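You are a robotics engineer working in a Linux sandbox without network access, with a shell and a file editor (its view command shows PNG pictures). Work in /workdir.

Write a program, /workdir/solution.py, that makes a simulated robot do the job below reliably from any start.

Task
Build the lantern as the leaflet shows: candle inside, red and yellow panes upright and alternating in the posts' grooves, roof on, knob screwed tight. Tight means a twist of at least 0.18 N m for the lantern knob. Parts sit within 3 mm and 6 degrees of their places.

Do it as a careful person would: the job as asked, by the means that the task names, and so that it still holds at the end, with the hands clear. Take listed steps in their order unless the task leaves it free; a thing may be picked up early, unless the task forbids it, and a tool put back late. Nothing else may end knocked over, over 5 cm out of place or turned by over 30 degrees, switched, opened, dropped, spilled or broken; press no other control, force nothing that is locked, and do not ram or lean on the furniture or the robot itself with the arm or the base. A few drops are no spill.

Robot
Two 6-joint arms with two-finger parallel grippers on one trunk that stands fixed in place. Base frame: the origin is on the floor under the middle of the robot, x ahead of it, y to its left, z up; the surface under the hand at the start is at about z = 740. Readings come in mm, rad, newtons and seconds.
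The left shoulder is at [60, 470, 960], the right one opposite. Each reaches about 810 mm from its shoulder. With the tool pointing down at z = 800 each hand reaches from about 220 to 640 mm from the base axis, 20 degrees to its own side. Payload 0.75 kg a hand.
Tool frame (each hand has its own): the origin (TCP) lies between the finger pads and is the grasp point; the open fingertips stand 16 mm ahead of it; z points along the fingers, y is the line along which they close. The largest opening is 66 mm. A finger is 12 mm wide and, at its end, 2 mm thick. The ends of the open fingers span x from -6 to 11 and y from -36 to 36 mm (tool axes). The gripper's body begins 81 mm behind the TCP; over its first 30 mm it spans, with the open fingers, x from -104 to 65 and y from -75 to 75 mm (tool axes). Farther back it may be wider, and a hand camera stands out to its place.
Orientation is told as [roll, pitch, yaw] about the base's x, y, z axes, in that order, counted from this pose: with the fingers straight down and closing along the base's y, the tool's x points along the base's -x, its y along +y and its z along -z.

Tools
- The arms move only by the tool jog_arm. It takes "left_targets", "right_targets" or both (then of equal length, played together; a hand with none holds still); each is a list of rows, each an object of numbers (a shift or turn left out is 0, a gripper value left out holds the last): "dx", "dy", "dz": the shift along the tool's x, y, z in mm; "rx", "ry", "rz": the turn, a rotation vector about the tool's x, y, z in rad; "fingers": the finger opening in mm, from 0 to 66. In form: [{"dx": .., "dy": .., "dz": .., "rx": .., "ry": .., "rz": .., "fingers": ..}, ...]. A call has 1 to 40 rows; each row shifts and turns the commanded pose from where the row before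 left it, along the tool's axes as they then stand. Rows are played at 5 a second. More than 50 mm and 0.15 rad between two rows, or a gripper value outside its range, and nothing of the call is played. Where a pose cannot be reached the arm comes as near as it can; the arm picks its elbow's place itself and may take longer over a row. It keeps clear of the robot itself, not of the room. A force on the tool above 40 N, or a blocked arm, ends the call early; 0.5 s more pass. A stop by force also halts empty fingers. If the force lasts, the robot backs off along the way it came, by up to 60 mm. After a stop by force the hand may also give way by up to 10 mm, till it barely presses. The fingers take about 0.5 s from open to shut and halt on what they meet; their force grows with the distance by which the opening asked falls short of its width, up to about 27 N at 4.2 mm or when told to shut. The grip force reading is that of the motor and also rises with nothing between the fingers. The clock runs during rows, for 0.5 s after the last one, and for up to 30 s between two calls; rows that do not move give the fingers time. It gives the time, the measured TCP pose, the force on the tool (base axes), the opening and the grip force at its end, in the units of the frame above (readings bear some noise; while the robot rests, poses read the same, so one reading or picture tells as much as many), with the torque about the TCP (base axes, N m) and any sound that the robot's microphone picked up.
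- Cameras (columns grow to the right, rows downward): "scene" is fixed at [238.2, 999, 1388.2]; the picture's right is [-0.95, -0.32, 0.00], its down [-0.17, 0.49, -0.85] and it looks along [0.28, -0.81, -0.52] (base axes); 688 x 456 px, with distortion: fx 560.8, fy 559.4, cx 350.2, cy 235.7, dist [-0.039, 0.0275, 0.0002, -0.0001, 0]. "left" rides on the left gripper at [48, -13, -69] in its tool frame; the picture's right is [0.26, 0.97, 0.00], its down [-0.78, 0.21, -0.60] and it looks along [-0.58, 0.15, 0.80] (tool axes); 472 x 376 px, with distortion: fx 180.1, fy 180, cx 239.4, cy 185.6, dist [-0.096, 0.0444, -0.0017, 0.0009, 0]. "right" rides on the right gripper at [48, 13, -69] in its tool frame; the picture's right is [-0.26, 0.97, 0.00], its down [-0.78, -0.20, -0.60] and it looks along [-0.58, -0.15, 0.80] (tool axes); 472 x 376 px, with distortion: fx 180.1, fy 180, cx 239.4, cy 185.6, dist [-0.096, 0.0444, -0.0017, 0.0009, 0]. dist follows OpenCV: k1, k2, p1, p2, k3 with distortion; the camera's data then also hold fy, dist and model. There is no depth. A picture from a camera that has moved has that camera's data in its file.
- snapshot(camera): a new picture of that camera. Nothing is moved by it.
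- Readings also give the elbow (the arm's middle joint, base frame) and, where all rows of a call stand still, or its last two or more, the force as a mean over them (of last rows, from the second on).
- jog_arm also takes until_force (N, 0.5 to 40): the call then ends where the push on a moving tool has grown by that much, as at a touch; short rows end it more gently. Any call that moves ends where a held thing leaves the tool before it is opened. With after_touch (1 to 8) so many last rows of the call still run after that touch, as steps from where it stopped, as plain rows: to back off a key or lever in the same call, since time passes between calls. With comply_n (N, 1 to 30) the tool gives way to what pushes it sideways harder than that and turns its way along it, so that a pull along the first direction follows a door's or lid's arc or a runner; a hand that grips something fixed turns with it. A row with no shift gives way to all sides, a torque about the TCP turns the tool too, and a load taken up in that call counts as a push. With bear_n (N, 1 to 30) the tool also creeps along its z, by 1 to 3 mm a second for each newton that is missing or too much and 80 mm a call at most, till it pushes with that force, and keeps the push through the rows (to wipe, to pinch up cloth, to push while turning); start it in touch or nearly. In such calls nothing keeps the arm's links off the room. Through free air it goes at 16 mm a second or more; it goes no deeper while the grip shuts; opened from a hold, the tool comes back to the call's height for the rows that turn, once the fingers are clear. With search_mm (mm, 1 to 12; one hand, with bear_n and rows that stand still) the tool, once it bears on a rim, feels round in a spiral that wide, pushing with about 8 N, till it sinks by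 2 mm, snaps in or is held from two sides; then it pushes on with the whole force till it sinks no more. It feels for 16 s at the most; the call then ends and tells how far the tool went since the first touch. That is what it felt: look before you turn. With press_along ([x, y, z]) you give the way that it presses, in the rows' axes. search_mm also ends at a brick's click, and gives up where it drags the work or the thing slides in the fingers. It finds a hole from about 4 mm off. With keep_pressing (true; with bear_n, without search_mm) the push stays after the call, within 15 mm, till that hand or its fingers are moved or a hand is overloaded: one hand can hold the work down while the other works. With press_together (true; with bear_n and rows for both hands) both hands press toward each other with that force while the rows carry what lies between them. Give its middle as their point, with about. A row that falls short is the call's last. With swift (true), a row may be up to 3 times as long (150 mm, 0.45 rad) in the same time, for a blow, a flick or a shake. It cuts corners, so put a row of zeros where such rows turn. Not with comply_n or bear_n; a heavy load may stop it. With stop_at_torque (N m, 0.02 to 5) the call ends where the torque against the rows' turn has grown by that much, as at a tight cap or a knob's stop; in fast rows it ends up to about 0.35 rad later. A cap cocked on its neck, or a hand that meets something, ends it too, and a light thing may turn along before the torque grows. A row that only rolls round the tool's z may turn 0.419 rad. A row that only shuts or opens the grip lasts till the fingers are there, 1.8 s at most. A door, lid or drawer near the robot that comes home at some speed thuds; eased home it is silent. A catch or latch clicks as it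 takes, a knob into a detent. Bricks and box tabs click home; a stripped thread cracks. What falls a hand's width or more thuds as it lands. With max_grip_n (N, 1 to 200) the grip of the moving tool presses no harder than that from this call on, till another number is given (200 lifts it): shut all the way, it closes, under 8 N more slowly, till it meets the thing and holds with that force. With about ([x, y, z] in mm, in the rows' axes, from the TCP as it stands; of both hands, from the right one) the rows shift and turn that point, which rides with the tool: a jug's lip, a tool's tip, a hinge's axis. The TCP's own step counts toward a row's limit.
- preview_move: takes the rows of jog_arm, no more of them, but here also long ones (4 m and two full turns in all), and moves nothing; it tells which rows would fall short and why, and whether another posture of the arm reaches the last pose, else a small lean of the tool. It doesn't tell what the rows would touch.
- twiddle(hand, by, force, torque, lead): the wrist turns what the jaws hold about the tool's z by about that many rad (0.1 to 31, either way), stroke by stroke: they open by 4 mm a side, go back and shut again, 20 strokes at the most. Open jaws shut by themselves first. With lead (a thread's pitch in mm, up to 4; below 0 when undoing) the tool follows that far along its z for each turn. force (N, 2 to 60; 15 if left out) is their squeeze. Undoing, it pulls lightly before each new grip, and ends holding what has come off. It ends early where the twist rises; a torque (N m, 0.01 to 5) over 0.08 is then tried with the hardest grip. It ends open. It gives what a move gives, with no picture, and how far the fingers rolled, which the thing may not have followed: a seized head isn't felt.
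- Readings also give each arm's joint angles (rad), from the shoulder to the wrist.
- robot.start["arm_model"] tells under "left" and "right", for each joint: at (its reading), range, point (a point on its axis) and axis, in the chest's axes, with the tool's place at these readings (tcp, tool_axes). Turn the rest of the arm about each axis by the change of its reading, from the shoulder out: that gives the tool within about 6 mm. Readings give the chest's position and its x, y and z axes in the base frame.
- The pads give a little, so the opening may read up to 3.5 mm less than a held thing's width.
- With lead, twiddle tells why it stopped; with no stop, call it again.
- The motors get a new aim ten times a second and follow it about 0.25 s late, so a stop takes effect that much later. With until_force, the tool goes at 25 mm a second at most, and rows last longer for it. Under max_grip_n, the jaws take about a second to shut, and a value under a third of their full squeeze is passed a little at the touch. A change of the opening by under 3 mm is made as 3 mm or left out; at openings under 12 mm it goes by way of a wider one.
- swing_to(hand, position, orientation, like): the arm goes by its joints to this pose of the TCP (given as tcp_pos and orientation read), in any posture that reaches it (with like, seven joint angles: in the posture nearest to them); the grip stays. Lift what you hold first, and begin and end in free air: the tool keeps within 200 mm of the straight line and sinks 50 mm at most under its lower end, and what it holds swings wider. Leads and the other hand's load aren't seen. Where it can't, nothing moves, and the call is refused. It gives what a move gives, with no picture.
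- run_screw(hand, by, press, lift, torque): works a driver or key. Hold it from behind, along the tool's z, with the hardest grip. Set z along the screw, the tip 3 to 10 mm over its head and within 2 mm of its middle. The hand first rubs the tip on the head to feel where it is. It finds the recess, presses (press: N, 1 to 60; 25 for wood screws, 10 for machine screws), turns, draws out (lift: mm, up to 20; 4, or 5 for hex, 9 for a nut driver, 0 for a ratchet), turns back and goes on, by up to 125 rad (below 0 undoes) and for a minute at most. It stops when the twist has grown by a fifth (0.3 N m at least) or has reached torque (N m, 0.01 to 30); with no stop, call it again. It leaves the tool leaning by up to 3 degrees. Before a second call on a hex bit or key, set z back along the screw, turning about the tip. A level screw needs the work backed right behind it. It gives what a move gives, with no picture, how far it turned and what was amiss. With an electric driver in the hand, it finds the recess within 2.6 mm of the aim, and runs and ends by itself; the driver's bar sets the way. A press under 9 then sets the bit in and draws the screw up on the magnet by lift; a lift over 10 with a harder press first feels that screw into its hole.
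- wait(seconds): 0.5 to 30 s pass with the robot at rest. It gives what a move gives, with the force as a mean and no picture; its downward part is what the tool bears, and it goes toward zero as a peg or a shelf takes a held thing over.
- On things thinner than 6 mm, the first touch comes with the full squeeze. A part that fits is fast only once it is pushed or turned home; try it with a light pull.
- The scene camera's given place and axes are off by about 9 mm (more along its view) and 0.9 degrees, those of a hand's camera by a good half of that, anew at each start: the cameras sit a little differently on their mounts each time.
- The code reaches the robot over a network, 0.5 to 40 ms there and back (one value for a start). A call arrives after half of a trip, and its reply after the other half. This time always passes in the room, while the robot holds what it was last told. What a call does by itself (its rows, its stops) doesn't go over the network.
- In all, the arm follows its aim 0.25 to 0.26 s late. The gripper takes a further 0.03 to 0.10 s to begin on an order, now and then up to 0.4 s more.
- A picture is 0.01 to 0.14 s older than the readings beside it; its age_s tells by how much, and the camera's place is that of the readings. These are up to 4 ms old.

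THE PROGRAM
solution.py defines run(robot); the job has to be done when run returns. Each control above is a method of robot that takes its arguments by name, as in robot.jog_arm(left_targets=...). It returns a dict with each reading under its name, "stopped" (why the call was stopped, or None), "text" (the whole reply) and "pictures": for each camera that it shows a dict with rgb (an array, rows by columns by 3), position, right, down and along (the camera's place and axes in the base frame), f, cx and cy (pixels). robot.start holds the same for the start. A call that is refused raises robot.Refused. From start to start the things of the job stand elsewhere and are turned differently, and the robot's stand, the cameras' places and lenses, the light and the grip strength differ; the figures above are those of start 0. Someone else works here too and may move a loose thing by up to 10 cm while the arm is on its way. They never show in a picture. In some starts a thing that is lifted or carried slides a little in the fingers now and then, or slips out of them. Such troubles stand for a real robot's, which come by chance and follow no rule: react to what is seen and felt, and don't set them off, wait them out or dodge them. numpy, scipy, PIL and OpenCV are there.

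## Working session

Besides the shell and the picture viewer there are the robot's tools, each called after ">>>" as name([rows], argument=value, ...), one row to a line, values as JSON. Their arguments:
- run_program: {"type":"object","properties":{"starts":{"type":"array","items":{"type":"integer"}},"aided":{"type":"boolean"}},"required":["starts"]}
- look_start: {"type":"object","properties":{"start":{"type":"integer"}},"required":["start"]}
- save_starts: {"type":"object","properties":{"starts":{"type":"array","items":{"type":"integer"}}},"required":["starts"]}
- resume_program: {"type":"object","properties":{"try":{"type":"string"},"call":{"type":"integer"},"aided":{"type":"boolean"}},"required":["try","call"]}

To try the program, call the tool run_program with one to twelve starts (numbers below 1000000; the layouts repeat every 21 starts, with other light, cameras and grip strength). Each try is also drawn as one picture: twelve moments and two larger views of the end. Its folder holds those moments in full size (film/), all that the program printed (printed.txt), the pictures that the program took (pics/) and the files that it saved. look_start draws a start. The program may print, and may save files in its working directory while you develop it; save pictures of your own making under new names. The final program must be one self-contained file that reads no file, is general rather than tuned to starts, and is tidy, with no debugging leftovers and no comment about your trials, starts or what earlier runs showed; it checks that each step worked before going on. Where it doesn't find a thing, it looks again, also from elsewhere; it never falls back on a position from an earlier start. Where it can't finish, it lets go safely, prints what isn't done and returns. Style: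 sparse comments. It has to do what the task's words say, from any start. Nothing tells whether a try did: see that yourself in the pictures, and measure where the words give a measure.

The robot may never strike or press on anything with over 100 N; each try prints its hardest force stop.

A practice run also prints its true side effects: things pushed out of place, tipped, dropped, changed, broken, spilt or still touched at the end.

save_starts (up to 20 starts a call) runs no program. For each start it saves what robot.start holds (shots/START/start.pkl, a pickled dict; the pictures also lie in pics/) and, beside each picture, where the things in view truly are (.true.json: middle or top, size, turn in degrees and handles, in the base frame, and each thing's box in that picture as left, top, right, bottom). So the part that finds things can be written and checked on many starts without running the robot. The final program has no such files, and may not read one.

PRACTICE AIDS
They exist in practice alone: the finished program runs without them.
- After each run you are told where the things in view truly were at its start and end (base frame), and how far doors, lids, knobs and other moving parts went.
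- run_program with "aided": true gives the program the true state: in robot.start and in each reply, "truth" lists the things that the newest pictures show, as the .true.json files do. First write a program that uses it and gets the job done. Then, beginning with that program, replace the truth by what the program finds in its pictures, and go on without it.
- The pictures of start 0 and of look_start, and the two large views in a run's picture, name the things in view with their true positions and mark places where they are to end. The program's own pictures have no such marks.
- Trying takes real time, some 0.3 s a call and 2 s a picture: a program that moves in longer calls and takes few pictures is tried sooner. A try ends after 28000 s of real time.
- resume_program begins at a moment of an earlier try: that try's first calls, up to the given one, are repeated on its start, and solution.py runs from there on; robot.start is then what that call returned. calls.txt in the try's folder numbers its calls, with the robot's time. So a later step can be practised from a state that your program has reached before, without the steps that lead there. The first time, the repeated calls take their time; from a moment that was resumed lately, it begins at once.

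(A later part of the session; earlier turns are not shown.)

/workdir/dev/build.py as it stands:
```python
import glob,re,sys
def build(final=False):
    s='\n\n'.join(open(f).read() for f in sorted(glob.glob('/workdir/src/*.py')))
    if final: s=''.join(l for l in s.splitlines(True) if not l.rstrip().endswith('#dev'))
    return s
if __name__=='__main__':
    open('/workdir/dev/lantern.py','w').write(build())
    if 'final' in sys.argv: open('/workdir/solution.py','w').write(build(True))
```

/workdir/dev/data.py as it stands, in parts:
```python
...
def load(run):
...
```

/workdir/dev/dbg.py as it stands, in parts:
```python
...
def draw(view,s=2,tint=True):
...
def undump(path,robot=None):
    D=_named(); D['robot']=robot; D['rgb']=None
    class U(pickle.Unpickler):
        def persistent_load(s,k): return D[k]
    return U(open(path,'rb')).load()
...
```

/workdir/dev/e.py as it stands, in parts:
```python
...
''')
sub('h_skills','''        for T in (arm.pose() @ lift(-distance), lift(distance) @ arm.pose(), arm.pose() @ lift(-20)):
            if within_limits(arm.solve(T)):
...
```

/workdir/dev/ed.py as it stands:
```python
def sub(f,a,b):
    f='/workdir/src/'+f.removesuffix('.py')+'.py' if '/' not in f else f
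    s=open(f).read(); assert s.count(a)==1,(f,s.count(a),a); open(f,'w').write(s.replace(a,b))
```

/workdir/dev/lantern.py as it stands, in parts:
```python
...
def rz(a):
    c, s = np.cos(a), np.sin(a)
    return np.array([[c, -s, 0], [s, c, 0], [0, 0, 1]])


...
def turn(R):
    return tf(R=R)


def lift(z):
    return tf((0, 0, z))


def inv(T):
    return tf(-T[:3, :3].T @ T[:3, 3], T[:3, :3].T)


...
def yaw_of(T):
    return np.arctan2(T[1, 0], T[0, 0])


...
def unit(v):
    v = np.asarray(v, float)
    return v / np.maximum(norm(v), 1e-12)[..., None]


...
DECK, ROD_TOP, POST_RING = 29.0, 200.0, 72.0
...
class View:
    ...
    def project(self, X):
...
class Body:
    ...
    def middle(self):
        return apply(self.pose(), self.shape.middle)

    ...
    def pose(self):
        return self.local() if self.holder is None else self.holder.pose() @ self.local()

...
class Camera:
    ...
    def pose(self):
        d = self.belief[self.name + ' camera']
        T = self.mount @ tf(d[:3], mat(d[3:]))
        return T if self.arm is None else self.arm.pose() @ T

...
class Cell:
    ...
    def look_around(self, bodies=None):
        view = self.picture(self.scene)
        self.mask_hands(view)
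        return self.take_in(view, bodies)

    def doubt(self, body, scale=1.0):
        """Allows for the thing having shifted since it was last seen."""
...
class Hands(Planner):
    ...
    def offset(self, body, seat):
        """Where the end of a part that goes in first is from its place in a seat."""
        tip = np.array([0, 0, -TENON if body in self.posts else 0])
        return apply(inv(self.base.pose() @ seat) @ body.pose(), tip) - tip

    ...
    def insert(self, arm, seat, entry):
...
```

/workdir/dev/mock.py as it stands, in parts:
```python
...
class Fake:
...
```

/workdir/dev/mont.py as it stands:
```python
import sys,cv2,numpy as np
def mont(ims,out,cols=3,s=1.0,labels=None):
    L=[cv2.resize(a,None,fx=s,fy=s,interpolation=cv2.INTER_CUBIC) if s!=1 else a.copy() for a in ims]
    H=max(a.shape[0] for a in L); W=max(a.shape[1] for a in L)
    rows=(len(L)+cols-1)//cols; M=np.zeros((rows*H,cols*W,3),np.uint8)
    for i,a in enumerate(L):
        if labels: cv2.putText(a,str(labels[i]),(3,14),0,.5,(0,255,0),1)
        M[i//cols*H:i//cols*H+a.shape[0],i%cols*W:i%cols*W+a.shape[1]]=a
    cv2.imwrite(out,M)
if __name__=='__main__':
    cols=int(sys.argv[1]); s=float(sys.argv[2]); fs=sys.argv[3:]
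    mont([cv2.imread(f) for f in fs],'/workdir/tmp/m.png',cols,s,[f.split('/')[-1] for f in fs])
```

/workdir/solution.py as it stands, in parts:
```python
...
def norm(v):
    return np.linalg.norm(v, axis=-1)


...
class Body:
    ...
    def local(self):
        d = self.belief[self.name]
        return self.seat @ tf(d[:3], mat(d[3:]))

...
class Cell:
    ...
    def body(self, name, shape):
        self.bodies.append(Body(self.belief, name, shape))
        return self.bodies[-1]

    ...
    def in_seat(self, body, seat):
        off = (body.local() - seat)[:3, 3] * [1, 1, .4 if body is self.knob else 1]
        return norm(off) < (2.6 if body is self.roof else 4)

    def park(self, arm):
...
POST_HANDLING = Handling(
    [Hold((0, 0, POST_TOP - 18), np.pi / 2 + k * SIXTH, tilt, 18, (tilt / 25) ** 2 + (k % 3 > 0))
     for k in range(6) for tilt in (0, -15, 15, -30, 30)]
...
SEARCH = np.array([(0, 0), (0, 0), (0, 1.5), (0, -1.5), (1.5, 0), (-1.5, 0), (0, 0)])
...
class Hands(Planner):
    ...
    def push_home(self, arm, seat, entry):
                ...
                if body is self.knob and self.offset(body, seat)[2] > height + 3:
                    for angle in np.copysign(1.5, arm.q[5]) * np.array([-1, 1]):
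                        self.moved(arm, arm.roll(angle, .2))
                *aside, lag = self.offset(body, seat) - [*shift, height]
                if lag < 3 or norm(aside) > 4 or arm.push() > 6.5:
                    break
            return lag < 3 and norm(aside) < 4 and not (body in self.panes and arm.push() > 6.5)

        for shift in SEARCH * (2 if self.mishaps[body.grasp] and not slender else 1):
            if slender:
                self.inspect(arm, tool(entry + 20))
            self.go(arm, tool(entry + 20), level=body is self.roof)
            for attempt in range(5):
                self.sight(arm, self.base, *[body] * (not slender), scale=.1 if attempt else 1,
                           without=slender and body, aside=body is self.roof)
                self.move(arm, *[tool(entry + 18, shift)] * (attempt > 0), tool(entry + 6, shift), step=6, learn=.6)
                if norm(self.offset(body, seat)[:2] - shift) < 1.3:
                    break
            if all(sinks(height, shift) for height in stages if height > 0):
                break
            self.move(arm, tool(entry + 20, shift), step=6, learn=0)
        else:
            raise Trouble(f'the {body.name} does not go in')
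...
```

```bash
cd /workdir && python3 dev/build.py final; awk '/^fetch candle/{p=1} p{print} /seated candle/{exit}' runs/061_start115/out.txt | sed 's/rot=\[[^]]*\]//; s/  */ /g' | cut -c1-140 | head -40; for r in runs/061_*; do echo == $r; grep "TROUBLE\|confirm\|Not done" $r/out.txt | cut -c1-110; grep torques $r/out.txt | cut -c1-130; done; python3 dev/stat4.py 61 | head -1
```

```text
fetch candle 7.3 r-42>l60 [466. 266. 769.]
 shut n=58 t=162 err=[ 1.9 1.5 -0.2] w=30.9
 shut n=68 t=179 err=[-1.6 -0.8 -0.1] w=30.8
 over [0. 0.] t=192 tip=[ 0.8 1.2 173.8] Fz=2.3 inhand=[ 0.6 0.1 0.4 -0.6 0.1 0.2] fit=0.79/110
 over [0. 0.] t=195 tip=[ 0.9 -0.1 176.6] Fz=2.6 inhand=[ 0.7 0.2 0.3 -0.7 0.4 0.2] fit=0.79/112
 tried t=197 tip=[ 0.7 0.8 170.4] Fz=7.5
 over [0. 0.] t=201 tip=[ -0.2 1. 177.3] Fz=2.9 inhand=[ 0.6 0.3 0.3 -0.7 0.5 0.2] fit=0.78/110
 tried t=203 tip=[ 0.9 0.8 170.5] Fz=9.4
 over [0. 1.5] t=207 tip=[ -0.2 1.2 176.9] Fz=2.4 inhand=[ 0.6 0.4 0.2 -0.8 0.8 0.3] fit=0.77/111
 tried t=209 tip=[ -0.4 1.9 170.2] Fz=8.7
 over [ 0. -1.5] t=213 tip=[ 1.1 -0.8 178. ] Fz=2.1 inhand=[ 0.6 0.7 0. -0.6 1.2 0.2] fit=0.73/112
 tried t=216 tip=[ 1.2 -0.7 170.2] Fz=7.2
 over [1.5 0. ] t=220 tip=[ 1.7 0.2 176.1] Fz=2.5 inhand=[ 0.5 0.9 -0.2 -0.5 1.8 0.3] fit=0.74/114
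 tried t=222 tip=[ 2.3 0. 169.8] Fz=6.0
 tried t=224 tip=[ 2.5 0.9 169.9] Fz=9.2
 over [-1.5 0. ] t=228 tip=[ -0.2 -0.1 176.3] Fz=2.5 inhand=[ 0.9 1.1 -0.3 -0.5 2. 0.5] fit=0.74/115
 over [-1.5 0. ] t=230 tip=[ -1.5 0.2 176.6] Fz=2.0 inhand=[ 0.9 1.2 -0.4 -0.5 2.2 0.6] fit=0.72/117
 tried t=232 tip=[ -1.6 -0.1 169.8] Fz=6.3
 tried t=234 tip=[ -1.3 0.4 169.6] Fz=9.5
 over [0. 0.] t=239 tip=[ 0.5 0.4 177.3] Fz=2.5 inhand=[ 1.1 1.3 -0.7 -0.6 2.8 0.7] fit=0.72/115
 tried t=241 tip=[ 0.7 0.1 169.5] Fz=8.5
 TROUBLE 111 the candle does not go in @mount_candle/mount/fit/insert/push_home
 watch base:0.90/233 roof:0.94/115 knob:0.96/24 post r:0.98/232 pane r:1.00/122 []
STEP mount_candle call 113
fetch candle 1.0 l60 [467. 268. 769.]
 over [0. 0.] t=253 tip=[ -0.2 -0. 175.7] Fz=1.7 inhand=[ 1.2 1.2 -0.9 -0.9 3.4 0.9] fit=0.77/107
 tried t=255 tip=[ 0.3 0.3 169.3] Fz=9.1
 over [0. 0.] t=259 tip=[ -0.2 0.1 176.7] Fz=2.1 inhand=[ 1. 1.5 -1. -0.8 3.9 0.9] fit=0.79/107
 tried t=261 tip=[ 0.1 -0.3 169.3] Fz=7.3
 over [0. 3.] t=266 tip=[ 0.7 2.2 176.7] Fz=3.1 inhand=[ 1.3 1.6 -1. -0.7 3.7 0.8] fit=0.80/105
 tried t=268 tip=[ 0.3 3.6 169.6] Fz=6.5
 tried t=270 tip=[ 0.6 4.4 169.5] Fz=9.6
 over [ 0. -3.] t=274 tip=[ 1.7 -2.5 175.6] Fz=2.7 inhand=[ 1.2 1.7 -1.1 -0.6 4.1 0.8] fit=0.79/105
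 over [ 0. -3.] t=277 tip=[ 1.2 -3.1 177.3] Fz=3.2 inhand=[ 1.3 1.7 -1.2 -0.7 4.2 0.8] fit=0.80/106
 tried t=278 tip=[ 1.5 -3.6 169.1] Fz=5.7
 tried t=280 tip=[ 1.5 -3.1 169.1] Fz=9.2
 over [3. 0.] t=285 tip=[ 3.2 0.5 176.6] Fz=2.8 inhand=[ 1.4 1.7 -1.3 -0.8 4.4 0.8] fit=0.81/105
 tried t=287 tip=[ 3.2 -0.3 169. ] Fz=6.1
 tried t=288 tip=[ 6.3 1.5 162. ] Fz=3.1
 tried t=290 tip=[ 6.2 1.4 160. ] Fz=1.8
== runs/061_start104
   torques [0.3  0.2  0.22 0.23 0.33 0.41 0.38 0.41 0.41 0.45 0.37 0.38 0.37 0.31 0.26 0.26 0.28 0.31 0.42 0.45] 28.2
== runs/061_start105
  TROUBLE 427 the knob is not where it was @mount_knob/mount/fit/fetch/take/sight/sight
   torques [0.28 0.27 0.25 0.28 0.29 0.31 0.35 0.38 0.39 0.41 0.43 0.41 0.39 0.38 0.3  0.28 0.33 0.29 0.36 0.41] 26.2
== runs/061_start111
  TROUBLE 178 the post 5 does not go in @mount_post/fit/insert/push_home
  TROUBLE 225 the post 5 is not where it was @mount_post/fit/insert
    confirm post 5 0.80/35 [ -0.2   0.1 -11.7]
    confirm post 5 1.00/96 [ 0.8 -0.4 -8. ]
  TROUBLE 493 the pane 2 is not where it was @mount_pane/fit/insert
    confirm pane 2 0.70/56 [-0.1  0.1  0.4]
  TROUBLE 573 the pane 4 is not where it was @mount_pane/fit/insert
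    confirm pane 4 1.00/71 [-0.   1.  13.9]
    confirm pane 4 0.69/60 [0.1 4.7 7.8]
  TROUBLE 636 the pane 3 is not where it was @mount_pane/fit/insert
    confirm pane 3 1.00/49 [-0.  -0.1 -1.9]
   torques [0.27 0.3  0.26 0.36 0.39 0.11 0.16 0.25 0.28 0.31 0.34 0.14 0.3  0.25 0.22 0.21 0.08 0.28 0.2  0.28] 24.1
== runs/061_start115
  TROUBLE 111 the candle does not go in @mount_candle/mount/fit/insert/push_home
  TROUBLE 420 the pane 1 is not where it was @mount_pane/fit/insert
    confirm pane 1 0.94/65 [ 0.1 -0.4  0.7]
  TROUBLE 596 the knob is not where it was @mount_knob/mount/fit/fetch/go/moved
   torques [0.3  0.36 0.3  0.27 0.24 0.3  0.38 0.41 0.45 0.49 0.43 0.4  0.34 0.28 0.3  0.29 0.29 0.36 0.42 0.42] 26.8
== runs/061_start133
   torques [0.21 0.28 0.42 0.45 0.46 0.51 0.48 0.49 0.47 0.51 0.42 0.36 0.29 0.23 0.32 0.43 0.42 0.18 0.13 0.2 ] 33.0
== runs/061_start156
  TROUBLE 635 the knob is not where it was @tighten/grip_knob/sight/sight
    confirm knob 0.89/62 [ 1.2 -0.4  0.9]
   torques [0.26 0.3  0.28 0.12 0.2  0.18 0.27 0.21 0.08 0.13 0.25 0.15 0.23 0.13 0.21 0.23 0.15 0.02 0.1  0.16] 22.2
   torques [0.31 0.33 0.32 0.28 0.33 0.2  0.18 0.24 0.28 0.27 0.35 0.17 0.18 0.24 0.2  0.29 0.18 0.19 0.26 0.01] 22.2
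53 first 0.79 later 0.47
```

```bash
cd /workdir && f(){ sed 's/rot=\[[^]]*\]//; s/  */ /g' | grep -v "watch\|STEP\|shown\|bears\|sight" | cut -c1-120; }; awk '/^fetch post 5/{p=1} p{print} /^fetch post [^5]/{if(p)exit}' runs/061_start111/out.txt | f | grep -v "^ over" | head -70; echo ....; awk '/^fetch pane 4/{p=1} p{print} /^fetch pane [^4]/{if(p)exit}' runs/061_start111/out.txt | f | head -60
```

```text
fetch post 5 3.6 l-15 [577. 168. 769.]
 shut n=79 t=183 err=[-0.2 -0.6 0.6] w=17.0
 insp inhand=[-0.8 -0. -0.1 -0.9 -1. -0.1] fit=0.57/28
 tried t=210 tip=[ 2.9 1.1 14.3] Fz=6.1
 tried t=212 tip=[ 9.1 -1.4 13.7] Fz=9.8
 insp inhand=[-5.4 1.4 0.7 0.6 3.3 -0.3] fit=1.00/14
 tried t=244 tip=[ 6.7 -1.1 14.5] Fz=9.7
 insp inhand=[-17.5 6.8 -0.9 3.8 9.5 -0.2] fit=0.95/19
 tried t=269 tip=[ 0.7 1.7 11.5] Fz=6.1
 tried t=270 tip=[ 5.4 0.7 11.4] Fz=7.3
 insp inhand=[-17.5 6.3 -4.8 3.7 9.2 -0.3] fit=1.00/18
 tried t=290 tip=[ 0.4 -1.2 7.9] Fz=5.4
 tried t=291 tip=[ 3.4 -2.5 7.8] Fz=7.9
 insp inhand=[-15.6 6.7 -1.6 4.1 8.9 -0.1] fit=1.00/19
 tried t=336 tip=[ 2.5 -1.4 10.6] Fz=5.4
 tried t=337 tip=[ 5.7 -2.4 11. ] Fz=10.0
 insp inhand=[-16.8 9.3 0.9 5.6 10.1 0.1] fit=1.00/13
 tried t=364 tip=[-0.3 -1.7 13.2] Fz=6.0
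 tried t=366 tip=[ 2.8 -3. 13. ] Fz=9.0
 insp inhand=[-18.3 9.5 3.3 5.8 11.4 -0.2] fit=1.00/14
 tried t=425 tip=[ 0.5 -0.1 11.4] Fz=6.8
 TROUBLE 178 the post 5 does not go in @mount_post/fit/insert/push_home
fetch post 5 13.6 l-15>r-90>l15 [577. 168. 769.]
 shut n=190 t=475 err=[-0.3 -0.5 0.2] w=17.3
 shut n=202 t=492 err=[ 1.2 -1.2 0.9] w=17.3
 insp inhand=[-0.5 1.3 0.3 0.5 0.3 0.2] fit=1.00/96
 tried t=519 tip=[-1.8 -0.1 6.8] Fz=-0.4
 tried t=521 tip=[-1.1 -0.2 5.1] Fz=3.9
 tried t=522 tip=[-1. -0. -0.4] Fz=2.6
 home t=523 tip=[-0.9 -0. -0.4] Fz=3.3
 seated post 5 [ 0.3 0.5 -3.9] 0.99/102
 TROUBLE 225 the post 5 is not where it was @mount_post/fit/insert
 confirm post 5 0.80/35 [ -0.2 0.1 -11.7]
 confirm post 5 1.00/96 [ 0.8 -0.4 -8. ]
fetch post 5 5.8 l15 [577. 167. 769.]
 shut n=245 t=567 err=[-1.5 -0. -1.6] w=17.0
 insp inhand=[-1.9 -1.5 3.3 -0.2 -0.6 -0.1] fit=0.68/64
 tried t=586 tip=[ 4.3 -0.3 12.9] Fz=6.0
 insp inhand=[-4.2 -2.1 3.6 -1. 1.1 -0.1] fit=0.73/67
 tried t=605 tip=[ 1.2 -0.1 11.2] Fz=4.8
 tried t=606 tip=[1.9 0.6 6.3] Fz=2.2
 tried t=607 tip=[1.4 0.5 4.1] Fz=4.9
 home t=608 tip=[1.6 0.6 2.5] Fz=4.4
 seated post 5 [-0.1 1.4 -3.8] 0.98/104
fetch post 2 1.0 l15 [578. 240. 769.]
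....
fetch pane 4 8.8 r78>l-25 [545. 150. 769.]
 shut n=540 t=1132 err=[ 0.9 -0.7 0.2] w=2.0
 shut n=551 t=1159 err=[0.4 0.2 0.3] w=2.0
 insp inhand=[ 2. -0.2 -0. -0.1 0. -0.2] fit=0.83/62
 over [0. 0.] t=1194 tip=[ -2.3 1.8 117.9] Fz=3.6
 over [0. 0.] t=1196 tip=[ 0.3 -0.3 117.1] Fz=3.3
 tried t=1198 tip=[ -1.5 0.1 107.6] Fz=3.0
 tried t=1200 tip=[ -1.4 0.6 102.3] Fz=1.3
 tried t=1202 tip=[-1.1 0.5 88.6] Fz=2.6
 home t=1205 tip=[-0.8 2.3 15.7] Fz=6.5
 seated pane 4 [0. 0. 0.] 0.32/63
 TROUBLE 573 the pane 4 is not where it was @mount_pane/fit/insert
 lean [7.8 7.5]
 confirm pane 4 1.00/71 [-0. 1. 13.9]
 lean [8.1 6.6]
 confirm pane 4 0.69/60 [0.1 4.7 7.8]
fetch pane 4 3.5 l22 [546. 149. 769.]
 shut n=587 t=1256 err=[-0.4 0.1 -1.3] w=2.0
 insp inhand=[-5.9 -1.1 5.8 -0.6 1.2 1.2] fit=0.69/65
 over [0. 0.] t=1271 tip=[ -0.6 0.4 116.5] Fz=1.4
 tried t=1273 tip=[ 0.2 -0.2 105.2] Fz=3.4
 tried t=1274 tip=[ 0.2 0.3 99.5] Fz=2.9
 tried t=1277 tip=[ 1.2 0.3 84.4] Fz=1.2
 home t=1279 tip=[ 0.4 -0.2 10. ] Fz=4.0
 seated pane 4 [-0.3 1.3 0.3] 0.74/43
 lean [ 3.3 -0.2]
fetch pane 3 8.9 r-60>l35 [578. 203. 769.]
```

```bash
cd /workdir && grep -n "def glance" -A78 src/f_find.py
```

```text
184:    def glance(self, point, body=None, close=False, points=None):
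185-        """Looks at a point from a place where nothing is in the way; each call for it takes another one."""
186-        options = []
187-        for arm in self.arms:
188-            poses = tf(point) @ GLANCES
189-            postures = arm.solve(poses)
190-            costs = (strain(postures) + norm(GLANCES[:, :3, 3]) / (25 if close else 100) + np.abs(postures - arm.q).max(1) / 3
191-                     + 3 * (self.held(arm) is not None) + np.where(poses[:, 2, 3] > TABLE_Z + (50 if close else 220), 0, np.inf))
192-            for place in self.tried:
193-                costs += 3 * (norm((poses @ arm.camera.mount)[:, :3, 3] - place) < 90)
194-            options += [(costs[k], arm, poses[k], postures[k]) for k in np.flatnonzero(costs < np.inf)]
195-        spaces, best = {arm: Space(self, arm, alone=True) for arm in self.arms}, (np.inf,)
196-        targets = point + grid(*[(-15, 15)] * 2, (0,))
197-        for cost, arm, T, q in sorted(options, key=first):
198-            if cost >= best[0]:
199-                break
200-            held, move = self.held(arm), T @ inv(arm.pose())
201-            if spaces[arm].gaps(arm.balls(q, T, arm.opening if held else 60, self.bulk(held, arm.pose()))).min() > 16:
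202-                scene = [(b.shape, move @ b.pose() if b.root() is held else b.pose())
203-                         for b in self.placed() if body not in (b, b.root())]
204-                eye = apply(move, arm.camera.pose()[:3, 3])
205-                cost += 6 * (cast(scene, eye, targets - eye)[0] < .97).mean()
206-                if points and cost < best[0]:
207-                    cost += max(60 - points(arm, T), 0) / 7
208-                best = min(best, (cost, arm, T), key=first)
209-        if best[0] == np.inf:
210-            return self.look_around()
211-        _, arm, T = best
212-        self.tried.append((T @ arm.camera.mount)[:3, 3])
213-        self.go(arm, T, None if self.held(arm) else 60, level=self.held(arm) in (self.base, self.roof))
214-        return self.look(arm, [b for b in self.placed() if body not in (b, b.root())])
215-
216-    def confirm(self, body):
217-        """Looks for a part at its seat from other places. If it is there but askew, it counts as loose again."""
218-        holder, seat, askew, self.tried = body.holder, body.seat, [], body.seen_from
219-        for _ in range(5):
220-            view = self.glance(apply(body.pose(), body.shape.middle * 1.6), body, points=self.foresight(body))
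221-            wedged = body in self.panes and holder is self.base and self.wedged(body, [view])
222-            body.put(holder, seat, SEATED * 6 + [0, 1, 3, 0, 0, 0])
223-            self.doubt(body)
224-            self.take_in(view)
225-            print('    confirm', body.name, f'{body.fit:.2f}/{body.points}', self.belief[body.name][:3].round(1))  #dev
226-            if body.seen(.55, 20) and self.in_seat(body, seat) and not wedged:
227-                body.put(holder, seat, SEATED * (1 if holder is self.base else 2))
228-                body.missing, body.seen_from = False, []
229-                return True
230-            askew += [body.pose()] if body.seen(.75, 30) or wedged else []
231-            if len(askew) > 1:
232-                body.put(None, askew[-1], SEATED * 5)
233-                body.missing = False
234-                return True
235-        return False
236-
237-    def find(self, body, views=()):
238-        """Looks for a thing on the table, from more and more places, and checks each find from close by."""
239-        near = None if body.seat is None else body.middle()
240-        places = grid((380, 520, 660), np.arange(-540, 700, 200), (TABLE_Z,))
241-        if near is not None:
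242-            near[2] = TABLE_Z
243-            places = [near, near, *sorted(places, key=lambda place: norm(place - near))[:8]]
244-        views, shunned, self.tried = list(views), [], []
245-        for place in [None] * 3 * bool(views) + list(places):
246-            if place is not None:
247-                views.append(self.glance(place, body))
248-            score, T = self.spot(views, body, shunned=shunned)
249-            if score > .4:
250-                middle = apply(T, body.shape.middle)
251-                body.put(None, T)
252-                tried, self.tried = self.tried, []
253-                views.append(self.glance(middle, body, close=body.tumbled and body.shape.radius < 80))
254-                self.tried += tried
255-                score, T = self.spot(views[-1:], body, middle, 50)
256-                if score > .45 and self.pin(views[-1], body, T, 3):
257-                    return
258-                shunned.append(middle)
259-        raise Trouble(f'the {body.name} cannot be found')
260-
261-    def redness(self, pane, views):
262-        X, seen = apply(pane.pose(), grid((-22, 0, 22), (0,), (30, 50, 75, 95))), []
```

```bash
cd /workdir && awk '/^fetch post 5/{exit} {print}' runs/061_start111/out.txt | tail -12 | cut -c1-170; awk '/^fetch post 5/{p=1} p{print} /tried/{if(p)exit}' runs/061_start111/out.txt | cut -c1-130; ls runs/061_start111/ov | awk '$0>"0080" && $0<"0100" || $0>"0222" && $0<"0236"' | tr '\n' ' '
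```

```text
STEP mount_candle call 52
fetch candle 1.2 l-48 [516. 205. 769.]
   shut n=59 t=139 err=[-0.4 -0.5  0.5] w=30.6
    sight ['base', 'candle'] 1 [0.7  0.78]
    sight ['base', 'candle'] 5 [0.7  0.78]
   over [0. 0.] t=156 tip=[  0.9  -0.  175.2] rot=[ 0.2 -0.1  0.1] Fz=2.6 inhand=[ 0.4 -0.3 -0.4 -0.4 -0.5 -0.2] fit=0.78/113
   tried    t=158 tip=[  0.2   0.1 164.6] rot=[ 0.2  0.  -0.2] Fz=3.1
   tried    t=159 tip=[  0.3   0.1 160.3] rot=[0.2 0.  0. ] Fz=1.9
   home     t=164 tip=[-1.2 -0.3  0.6] rot=[-0.1  0.2 -0.1] Fz=6.0
   seated candle [-0.7  0.5 -0.3] 0.87/134
    watch base:0.97/272 roof:0.98/145 knob:0.96/23 post r:0.97/225 pane r:0.99/173 []
STEP mount_post call 71
fetch post 5 3.6 l-15 [577. 168. 769.]
    sight ['post rack'] 1.0 [0.71]
    sight ['post rack'] 5 [0.72]
   shut n=79 t=183 err=[-0.2 -0.6  0.6] w=17.0
    shown post 5 [50.  0.  0.] [-0.6 -0.6 -0.7] 2.1
    sight ['post 5'] 1 [0.99 0.57]
    bears scene 93 0.99
    bears left 26 0.62
   insp inhand=[-0.8 -0.  -0.1 -0.9 -1.  -0.1] fit=0.57/28
   over [0. 0.] t=204 tip=[-4.5  1.1 15.9] rot=[0.1 0.9 0.1] Fz=-0.2
   over [0. 0.] t=206 tip=[ 1.5 -0.9 23.1] rot=[-0.2 -0.5 -0. ] Fz=2.6
   over [0. 0.] t=208 tip=[-0.3  0.5 21.4] rot=[-0.  -0.1  0.1] Fz=2.2
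   tried    t=210 tip=[ 2.9  1.1 14.3] rot=[ 0.1 -0.5  0.1] Fz=6.1
0084_left.jpg 0084_scene.jpg 0086_left.jpg 0088_left.jpg 0090_left.jpg 0097_left.jpg 0097_scene.jpg 0225_left.jpg 0230_left.jpg 0232_left.jpg 0235_scene.jpg 
```

```bash
cd /workdir && O=runs/061_start111/ov; python3 - <<'E'
import cv2,sys
sys.path.insert(0,'dev')
from mont import mont
O='runs/061_start111/ov/'
N=['0084_left','0090_left','0097_left','0225_left','0230_left','0232_left']
mont([cv2.resize(cv2.imread(O+n+'.jpg'),None,fx=.45,fy=.45,interpolation=cv2.INTER_AREA) for n in N],'tmp/m.png',3,1,N)
E
```

```text
(no output)
```

View /workdir/tmp/m.png

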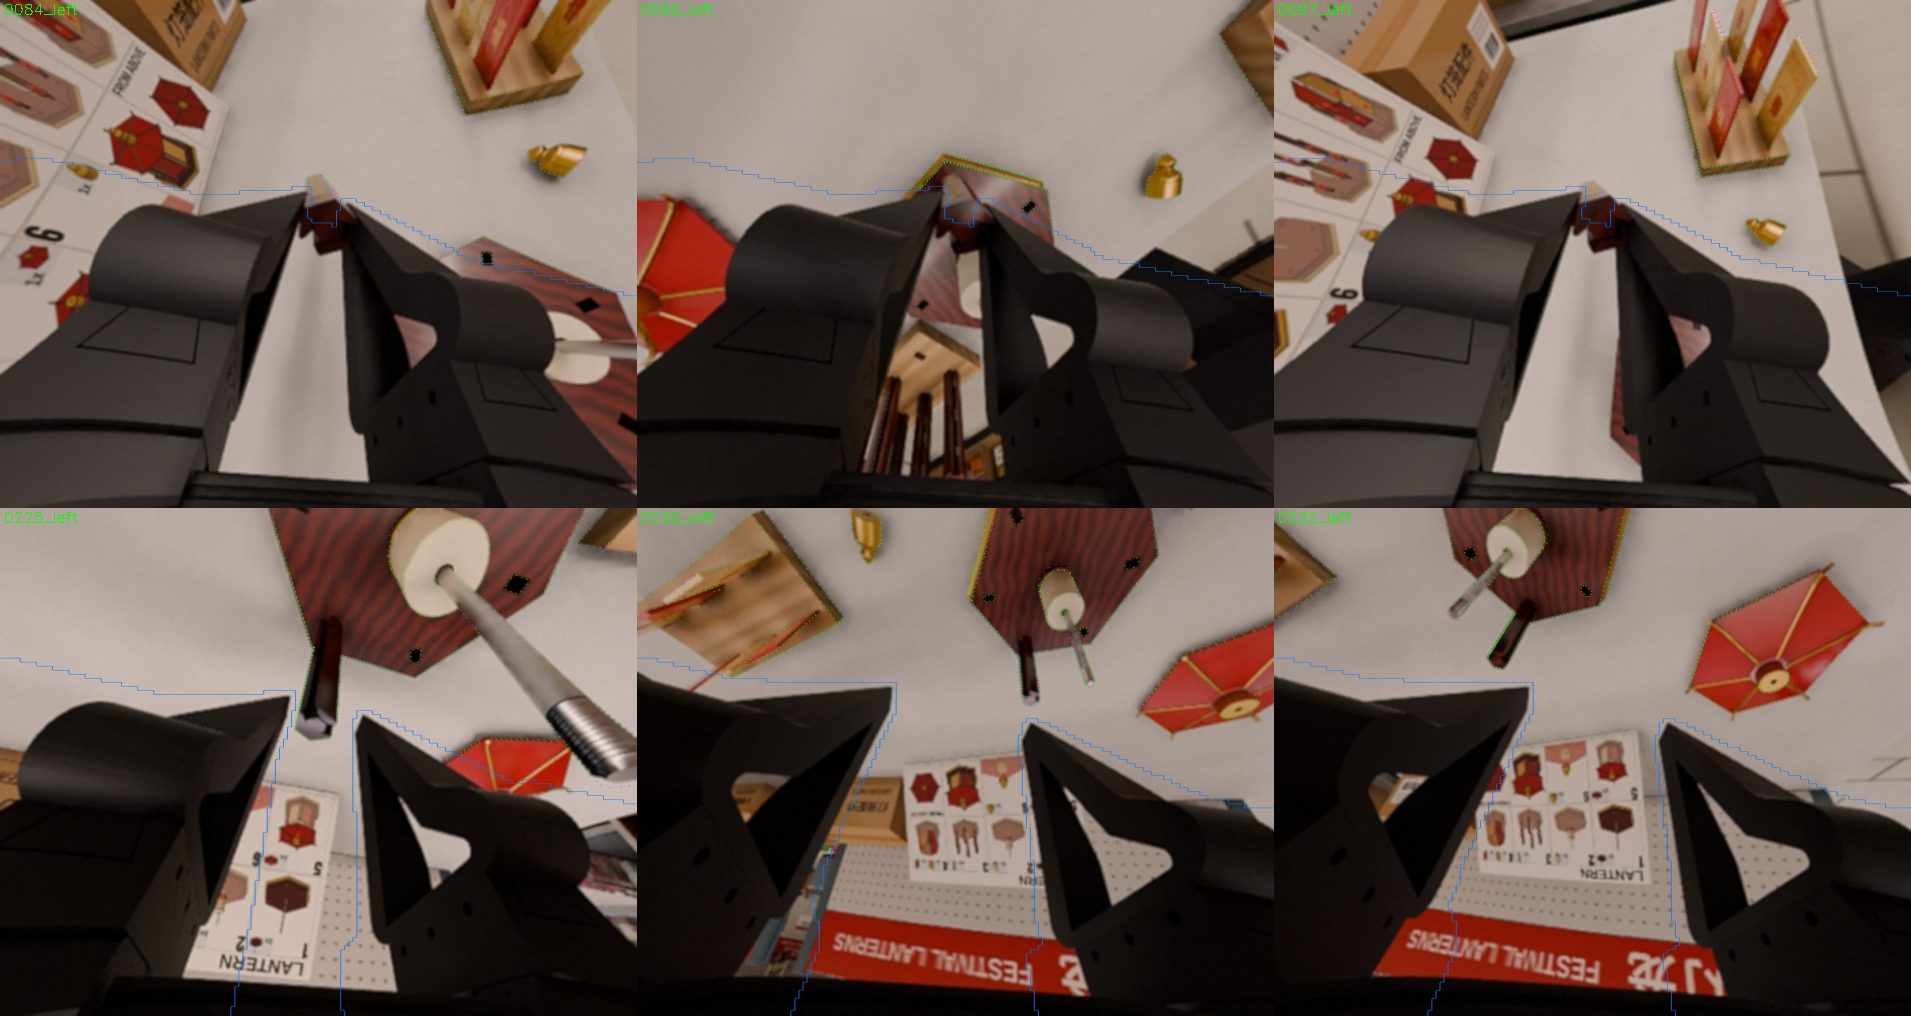

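```bash
cd /workdir && cat >> dev/stat4.py <<'E'
for t in sorted({r['tilt'] for r in R}): print(t,sum(r['ok'] for r in R if r['tilt']==t and r['k']==0),sum(1 for r in R if r['tilt']==t and r['k']==0),end='; ')
E
python3 dev/stat4.py 40 | tail -1; echo; cd dev; cat m16.py | head -14; cat > m18.py <<'E'
from mock import *
import glob,json
for run,k in (('061_start115',113),('055_start73',120)):
    L=pickle.load(open(f'/workdir/runs/{run}/log.pkl','rb'))
    snaps=[l.split() for l in open(f'/workdir/runs/{run}/calls.txt') if 'snapshot' in l]
    pics=sorted((p for p in glob.glob(f'/workdir/runs/{run}/pics/*.png') if not os.path.basename(p).startswith('000')),key=lambda p:int(os.path.basename(p).split('_')[0]))
    P={int(s[0]):p for s,p in zip(snaps,pics)}
    if k not in P: print(run,'no pics'); continue
    pic=dict(L[k][2]['pictures']['scene']); pic['rgb']=cv2.imread(P[k])[...,::-1]
    c=undump(f'/workdir/runs/{run}/ck/c{k}.pkl',Fake(None))[0]
    c.robot.snapshot=lambda camera:{'pictures':{'scene':pic}}
    seat=lift(DECK)@turn(rz(yaw_of(inv(c.base.pose())@c.candle.pose())))
    print(run,c.offset(c.candle,seat).round(1))
    for i in range(3):
        c.doubt(c.candle); c.doubt(c.base); v=c.look_around(); print(c.offset(c.candle,seat).round(1),c.candle.fit,c.candle.points,(c.belief['candle']*[1,1,1,57,57,57]).round(1))
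    d=inv(c.candle.pose())[:3,:3]@unit(v.T[:3,3]-c.candle.middle()); print('scene dir',d.round(2),'hand dir',(inv(c.candle.pose())[:3,:3]@unit(c.left.camera.pose()[:3,3]-c.candle.pose()[:3,3])).round(2))
    u=(v.project(c.candle.middle())*3).astype(int); cv2.imwrite(f'../tmp/{run}.png',draw(v,3)[max(u[1]-250,0):u[1]+350,u[0]-300:u[0]+300])
E
python3 m18.py; cd ..; ls runs/061_start115/ov | awk '$0>"0108" && $0<"0120"'
```

```text
l-15 5 9; l0 210 231; l15 17 21; 
from mock import *
c=Job(Fake(pickle.load(open('/workdir/shots/7/start.pkl','rb')))); from_truth(c,lay.things(7),1)
for a in c.arms: a.q=a.joints_for(leaning((330,a.side*520,1050),0,0))
c.base.put(None,flat(377,127,np.arctan2(151-127,445-377)))
def test(b):
    c.tried=[]; out=[]
    for _ in range(3):
        t0=time.process_time(); f=c.foresight(b); q=[a.q for a in c.arms]
        got=[]; Job.look=lambda c,a,*x,**k:got.append(a)
        c.glance(apply(b.pose(),b.shape.middle*1.6),b,points=f); a=got[0]
        out.append(f'{a.name[0]}{f(a,a.pose())} d{norm(a.camera.pose()[:3,3]-b.middle()):.0f} {time.process_time()-t0:.0f}s')
    print(b.name,out)
test(c.posts[0]); test(c.panes[1])
for p,seat in zip([c.candle,*c.posts],SEATS): p.put(c.base,seat,SEATED)
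061_start115 [ -0.8   0.6 188.9]
[ -4.2   0.5 191.5] 0.8207713338553231 35 [ 0.5  1.3  0.5 -0.4  1.8  0.6]
[ -4.5   0.6 191.6] 0.858950746995835 35 [ 0.2  1.4  0.6 -0.2  2.   0.5]
[ -4.7   0.6 191.6] 0.8440688371257498 35 [ 0.   1.4  0.6 -0.1  2.1  0.4]
scene dir [0.73 0.12 0.67] hand dir [-0.94 -0.19  0.29]
055_start73 [ -1.    0.3 188.8]
[ -3.2   0.  189.5] 0.8648883390368346 19 [ 0.6  0.6  0.6 -1.4 -1.   0.7]
[ -3.   -0.  189.5] 0.8648883390368346 19 [ 0.9  0.6  0.6 -1.4 -1.5  0.7]
[ -2.7  -0.  189.6] 0.8648883390368346 19 [ 1.1  0.6  0.7 -1.4 -2.   0.7]
scene dir [0.87 0.12 0.48] hand dir [-0.95 -0.19  0.26]
0108_left.jpg
0113_scene.jpg
0116_left.jpg
```

```bash
cd /workdir/dev && python3 - <<'E'
from ed import *
sub('h_skills',"        for shift in SEARCH * (2 if self.mishaps[body.grasp] and not slender else 1):","        for misses, shift in enumerate(SEARCH * (2 if self.mishaps[body.grasp] and not slender else 1)):")
sub('h_skills',"aside=body is self.roof)","aside=body is self.roof or misses > 0 and not slender)")
sub('g_plans',"(tilt / 25) ** 2 + (k % 3 > 0))","(tilt / 25) ** 2 + (k % 3 > 0) + (tilt < 0))")
sub('f_cell',"""        off = (body.local() - seat)[:3, 3] * [1, 1, .4 if body is self.knob else 1]
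        return norm(off) < (2.6 if body is self.roof else 4)
""","""        *aside, height = (body.local() - seat)[:3, 3]
        height *= .2 if height < 0 else .4 if body is self.knob else 1
        return norm([*aside, height]) < (2.6 if body is self.roof else 4)
""")
E
cd .. && python3 dev/build.py final && python3 dev/lint.py | tail -1 && cd dev && timeout 500 python3 mock.py 6 10 9 13 2>&1 | cut -c1-260; cd ..; cp dev/probe.py solution.py
```

```text
long []
6 ok cpu39 move699s | site [527. 198.] cost 4.2 now inf [] base:2.4/l-55 site skim 36.0 0.0 [-30.  20.   0.] 127.0 site [527. 198.] cost -2.7 now 3.3 [] candle:1.1/l-54 post:4.3/l15 pane:7.1/r-60>l22 pane:9.3/r-60>l35 pane:9.3/r-60>l35 knob:9.2/r-110>l0
10 ok cpu77 move777s | site [471. 284.] cost 0.8 now 3.8 [] base:0.4/l-30 site [471. 284.] cost -5.8 now 0.2 [] candle:7.4/r-42>l60 pane:7.2/r-60>l22 knob:1.4/l-70@337.85. knob:7.1/r110>l0
9 ok cpu42 move801s | site [536. 418.] cost 6.7 now inf [] base:4.5/l-55 site skim 88.0 0.0 [-60.    50.    -0.25] 127.0 site [536. 418.] cost -5.5 now 0.5 [] candle:8.2/r48>l60 roof:2.3/l30 knob:8.9/r-110>l0
13 ok cpu33 move695s | site [402.  56.] cost 4.6 now inf [] base:2.0/l-45 site skim 10.0 0.0 [-10.  10.   0.] 179.0 site [402.  56.] cost -2.9 now 3.1 [] candle:1.7/r-48 post:3.9/l15 knob:10.1/r110>l0
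```

>>> run_program(starts=[136,132,139,107,108,117])

```text
start 136: the program ran to its end; ended at 1344 s after 682 calls; force stops 0; side effects: none; picture: runs/062_start136/film.png
truly, at the start (base frame, mm): lantern base middle [557.0, 245.0, 840.0], turned -25.0 degrees; battery candle middle [630.0, -112.0, 775.0], turned -23.0 degrees; lantern post middle [341.0, 548.0, 811.0], turned 177.0 degrees; lantern post middle [339.0, 493.0, 811.0], turned 177.0 degrees; lantern post middle [336.0, 438.0, 811.0], turned 177.0 degrees; lantern post middle [391.0, 545.0, 811.0], turned 177.0 degrees; lantern post middle [389.0, 490.0, 811.0], turned 177.0 degrees; lantern post middle [386.0, 435.0, 811.0], turned 177.0 degrees; yellow lantern pane middle [393.0, -48.0, 802.0], turned -88.0 degrees; red lantern pane middle [397.0, -141.0, 802.0], turned -88.0 degrees; yellow lantern pane middle [400.0, -234.0, 802.0], turned -88.0 degrees; red lantern pane middle [457.0, -45.0, 802.0], turned -88.0 degrees; yellow lantern pane middle [460.0, -138.0, 802.0], turned -88.0 degrees; red lantern pane middle [464.0, -231.0, 802.0], turned -88.0 degrees; lantern roof middle [570.0, 497.0, 768.0], turned -173.0 degrees; lantern knob middle [482.0, 46.0, 754.0], turned -175.0 degrees
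truly, at the end (base frame, mm): lantern base middle [476.0, 262.0, 840.0], turned 153.0 degrees; lantern post middle [540.0, 230.0, 817.0], turned -26.0 degrees; lantern post middle [479.0, 190.0, 817.0], turned -85.0 degrees; lantern post middle [412.0, 295.0, 817.0], turned 154.0 degrees; lantern post middle [415.0, 223.0, 817.0], turned -147.0 degrees; yellow lantern pane middle [414.0, 259.0, 824.0], turned 93.0 degrees; yellow lantern pane middle [510.0, 211.0, 824.0], turned 33.0 degrees; red lantern pane middle [448.0, 206.0, 824.0], turned 153.0 degrees; lantern roof middle [476.0, 262.0, 900.0], turned 154.0 degrees; lantern knob middle [476.0, 262.0, 948.0], turned -111.0 degrees; post holder middle [363.0, 492.0, 752.0], turned -92.0 degrees; red red date dish middle [421.0, -836.0, 762.0], turned 2.0 degrees
  TROUBLE 331 the pane 1 is not where it was @mount_pane/fit/insert
  TROUBLE 452 the pane 4 is not where it was @mount_pane/fit/insert
  TROUBLE 565 the knob is not where it was @mount_knob/mount/fit/insert/push_home/<genexpr>/sinks/moved
END n=682 t=1344.2 cpu=188

start 132: the program ran to its end; ended at 1160 s after 596 calls; force stops 0; side effects: none; picture: runs/062_start132/film.png
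truly, at the start (base frame, mm): lantern base middle [617.0, 137.0, 840.0], turned -11.0 degrees; battery candle middle [437.0, 94.0, 775.0], turned 18.0 degrees; lantern post middle [402.0, 450.0, 811.0], turned -176.0 degrees; lantern post middle [406.0, 395.0, 811.0], turned -176.0 degrees; lantern post middle [410.0, 340.0, 811.0], turned -176.0 degrees; lantern post middle [452.0, 454.0, 811.0], turned -176.0 degrees; lantern post middle [456.0, 399.0, 811.0], turned -176.0 degrees; lantern post middle [460.0, 344.0, 811.0], turned -176.0 degrees; yellow lantern pane middle [415.0, -123.0, 802.0], turned -82.0 degrees; red lantern pane middle [428.0, -215.0, 802.0], turned -82.0 degrees; yellow lantern pane middle [441.0, -307.0, 802.0], turned -82.0 degrees; red lantern pane middle [479.0, -114.0, 802.0], turned -82.0 degrees; yellow lantern pane middle [491.0, -207.0, 802.0], turned -82.0 degrees; red lantern pane middle [504.0, -299.0, 802.0], turned -82.0 degrees; lantern roof middle [715.0, 462.0, 768.0], turned 167.0 degrees; lantern knob middle [432.0, 18.0, 754.0], turned -30.0 degrees
truly, at the end (base frame, mm): lantern base middle [520.0, 208.0, 840.0], turned 29.0 degrees; lantern post middle [457.0, 174.0, 817.0], turned -152.0 degrees; lantern post middle [583.0, 243.0, 817.0], turned 29.0 degrees; lantern post middle [522.0, 280.0, 817.0], turned 88.0 degrees; yellow lantern pane middle [552.0, 261.0, 824.0], turned -31.0 degrees; red lantern pane middle [490.0, 263.0, 824.0], turned 29.0 degrees; lantern roof middle [520.0, 208.0, 900.0], turned 148.0 degrees; lantern knob middle [520.0, 208.0, 948.0], turned -142.0 degrees; post holder middle [431.0, 397.0, 752.0], turned -86.0 degrees
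END n=596 t=1160.0 cpu=139

start 139: the program ran to its end; ended at 1244 s after 608 calls; force stops 0; side effects: none; picture: runs/062_start139/film.png
truly, at the start (base frame, mm): lantern base middle [524.0, 31.0, 840.0], turned 178.0 degrees; battery candle middle [648.0, -121.0, 775.0], turned 68.0 degrees; lantern post middle [352.0, 303.0, 811.0], turned -165.0 degrees; lantern post middle [367.0, 250.0, 811.0], turned -165.0 degrees; lantern post middle [381.0, 197.0, 811.0], turned -165.0 degrees; lantern post middle [400.0, 317.0, 811.0], turned -165.0 degrees; lantern post middle [415.0, 263.0, 811.0], turned -165.0 degrees; lantern post middle [429.0, 210.0, 811.0], turned -165.0 degrees; yellow lantern pane middle [366.0, -179.0, 802.0], turned -64.0 degrees; red lantern pane middle [407.0, -263.0, 802.0], turned -64.0 degrees; yellow lantern pane middle [447.0, -347.0, 802.0], turned -64.0 degrees; red lantern pane middle [424.0, -152.0, 802.0], turned -64.0 degrees; yellow lantern pane middle [464.0, -236.0, 802.0], turned -64.0 degrees; red lantern pane middle [505.0, -319.0, 802.0], turned -64.0 degrees; lantern roof middle [606.0, 289.0, 768.0], turned 180.0 degrees; lantern knob middle [625.0, -295.0, 754.0], turned -94.0 degrees
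truly, at the end (base frame, mm): lantern base middle [405.0, 54.0, 840.0], turned 129.0 degrees; lantern post middle [431.0, 122.0, 817.0], turned 68.0 degrees; lantern post middle [334.0, 43.0, 817.0], turned -172.0 degrees; lantern post middle [360.0, 111.0, 817.0], turned 131.0 degrees; yellow lantern pane middle [395.0, 117.0, 824.0], turned 9.0 degrees; red lantern pane middle [347.0, 77.0, 824.0], turned 69.0 degrees; lantern roof middle [405.0, 54.0, 900.0], turned 129.0 degrees; lantern knob middle [405.0, 54.0, 948.0], turned -168.0 degrees; post holder middle [391.0, 257.0, 752.0], turned -75.0 degrees; pane holder middle [437.0, -249.0, 751.0], turned -64.0 degrees
END n=608 t=1244.0 cpu=180

start 107: the program ran to its end; ended at 1302 s after 629 calls; force stops 0; side effects: none; picture: runs/062_start107/film.png
truly, at the start (base frame, mm): lantern base middle [382.0, 6.0, 840.0], turned 177.0 degrees; battery candle middle [587.0, -21.0, 775.0], turned -146.0 degrees; lantern post middle [313.0, 357.0, 811.0], turned 174.0 degrees; lantern post middle [307.0, 303.0, 811.0], turned 174.0 degrees; lantern post middle [302.0, 248.0, 811.0], turned 174.0 degrees; lantern post middle [362.0, 353.0, 811.0], turned 174.0 degrees; lantern post middle [357.0, 298.0, 811.0], turned 174.0 degrees; lantern post middle [352.0, 243.0, 811.0], turned 174.0 degrees; yellow lantern pane middle [430.0, -259.0, 802.0], turned -69.0 degrees; red lantern pane middle [464.0, -345.0, 802.0], turned -69.0 degrees; yellow lantern pane middle [497.0, -432.0, 802.0], turned -69.0 degrees; red lantern pane middle [490.0, -235.0, 802.0], turned -69.0 degrees; yellow lantern pane middle [523.0, -322.0, 802.0], turned -69.0 degrees; red lantern pane middle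 [557.0, -409.0, 802.0], turned -69.0 degrees; lantern roof middle [587.0, 280.0, 768.0], turned 64.0 degrees; lantern knob middle [597.0, -110.0, 754.0], turned 103.0 degrees
truly, at the end (base frame, mm): lantern base middle [359.0, 88.0, 840.0], turned 118.0 degrees; lantern post middle [397.0, 148.0, 817.0], turned 58.0 degrees; lantern post middle [287.0, 90.0, 817.0], turned 178.0 degrees; lantern post middle [431.0, 85.0, 817.0], turned -2.0 degrees; red lantern pane middle [414.0, 116.0, 824.0], turned -62.0 degrees; lantern roof middle [360.0, 88.0, 900.0], turned -2.0 degrees; lantern knob middle [359.0, 88.0, 948.0], turned -168.0 degrees; post holder middle [332.0, 300.0, 752.0], turned -96.0 degrees; pane holder middle [496.0, -333.0, 751.0], turned -69.0 degrees
  TROUBLE 355 the pane 0 is not where it was @mount_pane/fit/insert
  TROUBLE 421 the pane 1 is not where it was @watch
  TROUBLE 467 the roof is not where it was @mount_roof/fit/fetch/take/sight/sight
END n=629 t=1302.0 cpu=145

start 108: the program ran to its end; ended at 1133 s after 590 calls; force stops 0; side effects: none; picture: runs/062_start108/film.png
truly, at the start (base frame, mm): lantern base middle [589.0, 158.0, 840.0], turned -22.0 degrees; battery candle middle [677.0, -71.0, 775.0], turned -94.0 degrees; lantern post middle [384.0, 459.0, 811.0], turned 178.0 degrees; lantern post middle [382.0, 404.0, 811.0], turned 178.0 degrees; lantern post middle [379.0, 349.0, 811.0], turned 178.0 degrees; lantern post middle [434.0, 457.0, 811.0], turned 178.0 degrees; lantern post middle [432.0, 402.0, 811.0], turned 178.0 degrees; lantern post middle [429.0, 347.0, 811.0], turned 178.0 degrees; yellow lantern pane middle [379.0, -18.0, 802.0], turned -89.0 degrees; red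 lantern pane middle [379.0, -111.0, 802.0], turned -89.0 degrees; yellow lantern pane middle [380.0, -204.0, 802.0], turned -89.0 degrees; red lantern pane middle [443.0, -17.0, 802.0], turned -89.0 degrees; yellow lantern pane middle [443.0, -110.0, 802.0], turned -89.0 degrees; red lantern pane middle [444.0, -203.0, 802.0], turned -89.0 degrees; lantern roof middle [603.0, 462.0, 768.0], turned 84.0 degrees; lantern knob middle [527.0, -315.0, 754.0], turned 34.0 degrees
truly, at the end (base frame, mm): lantern base middle [441.0, 187.0, 840.0], turned 16.0 degrees; lantern post middle [371.0, 167.0, 817.0], turned -165.0 degrees; lantern post middle [423.0, 117.0, 817.0], turned -104.0 degrees; lantern post middle [493.0, 137.0, 817.0], turned -44.0 degrees; yellow lantern pane middle [458.0, 127.0, 824.0], turned 16.0 degrees; red lantern pane middle [397.0, 143.0, 824.0], turned -44.0 degrees; lantern roof middle [441.0, 187.0, 900.0], turned 16.0 degrees; lantern knob middle [441.0, 187.0, 948.0], turned -143.0 degrees; post holder middle [407.0, 403.0, 752.0], turned -92.0 degrees
  TROUBLE 293 the post rack is not where it was @watch
  TROUBLE 540 the knob is not where it was @tighten/grip_knob/sight/sight
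END n=590 t=1133.4 cpu=135

start 117: the program ran to its end; ended at 1242 s after 588 calls; force stops 0; side effects: none; picture: runs/062_start117/film.png
truly, at the start (base frame, mm): lantern base middle [635.0, 112.0, 840.0], turned -86.0 degrees; battery candle middle [690.0, -76.0, 775.0], turned 12.0 degrees; lantern post middle [411.0, 453.0, 811.0], turned -163.0 degrees; lantern post middle [427.0, 400.0, 811.0], turned -163.0 degrees; lantern post middle [443.0, 347.0, 811.0], turned -163.0 degrees; lantern post middle [459.0, 467.0, 811.0], turned -163.0 degrees; lantern post middle [475.0, 414.0, 811.0], turned -163.0 degrees; lantern post middle [491.0, 361.0, 811.0], turned -163.0 degrees; yellow lantern pane middle [426.0, -91.0, 802.0], turned -85.0 degrees; red lantern pane middle [433.0, -184.0, 802.0], turned -85.0 degrees; yellow lantern pane middle [441.0, -277.0, 802.0], turned -85.0 degrees; red lantern pane middle [490.0, -86.0, 802.0], turned -85.0 degrees; yellow lantern pane middle [497.0, -179.0, 802.0], turned -85.0 degrees; red lantern pane middle [504.0, -272.0, 802.0], turned -85.0 degrees; lantern roof middle [677.0, 486.0, 768.0], turned -17.0 degrees; lantern knob middle [600.0, -83.0, 754.0], turned -108.0 degrees
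truly, at the end (base frame, mm): lantern base middle [462.0, 189.0, 840.0], turned -41.0 degrees; lantern post middle [394.0, 165.0, 817.0], turned -162.0 degrees; lantern post middle [517.0, 142.0, 817.0], turned -41.0 degrees; lantern post middle [407.0, 236.0, 817.0], turned 139.0 degrees; lantern post middle [449.0, 118.0, 817.0], turned -101.0 degrees; red lantern pane middle [422.0, 141.0, 824.0], turned 140.0 degrees; yellow lantern pane middle [483.0, 130.0, 824.0], turned 19.0 degrees; lantern roof middle [462.0, 188.0, 900.0], turned -41.0 degrees; lantern knob middle [462.0, 189.0, 948.0], turned -131.0 degrees; post holder middle [451.0, 407.0, 752.0], turned -73.0 degrees
  TROUBLE 372 the pane 4 is not where it was @mount_pane/fit/insert
END n=588 t=1242.5 cpu=154
```

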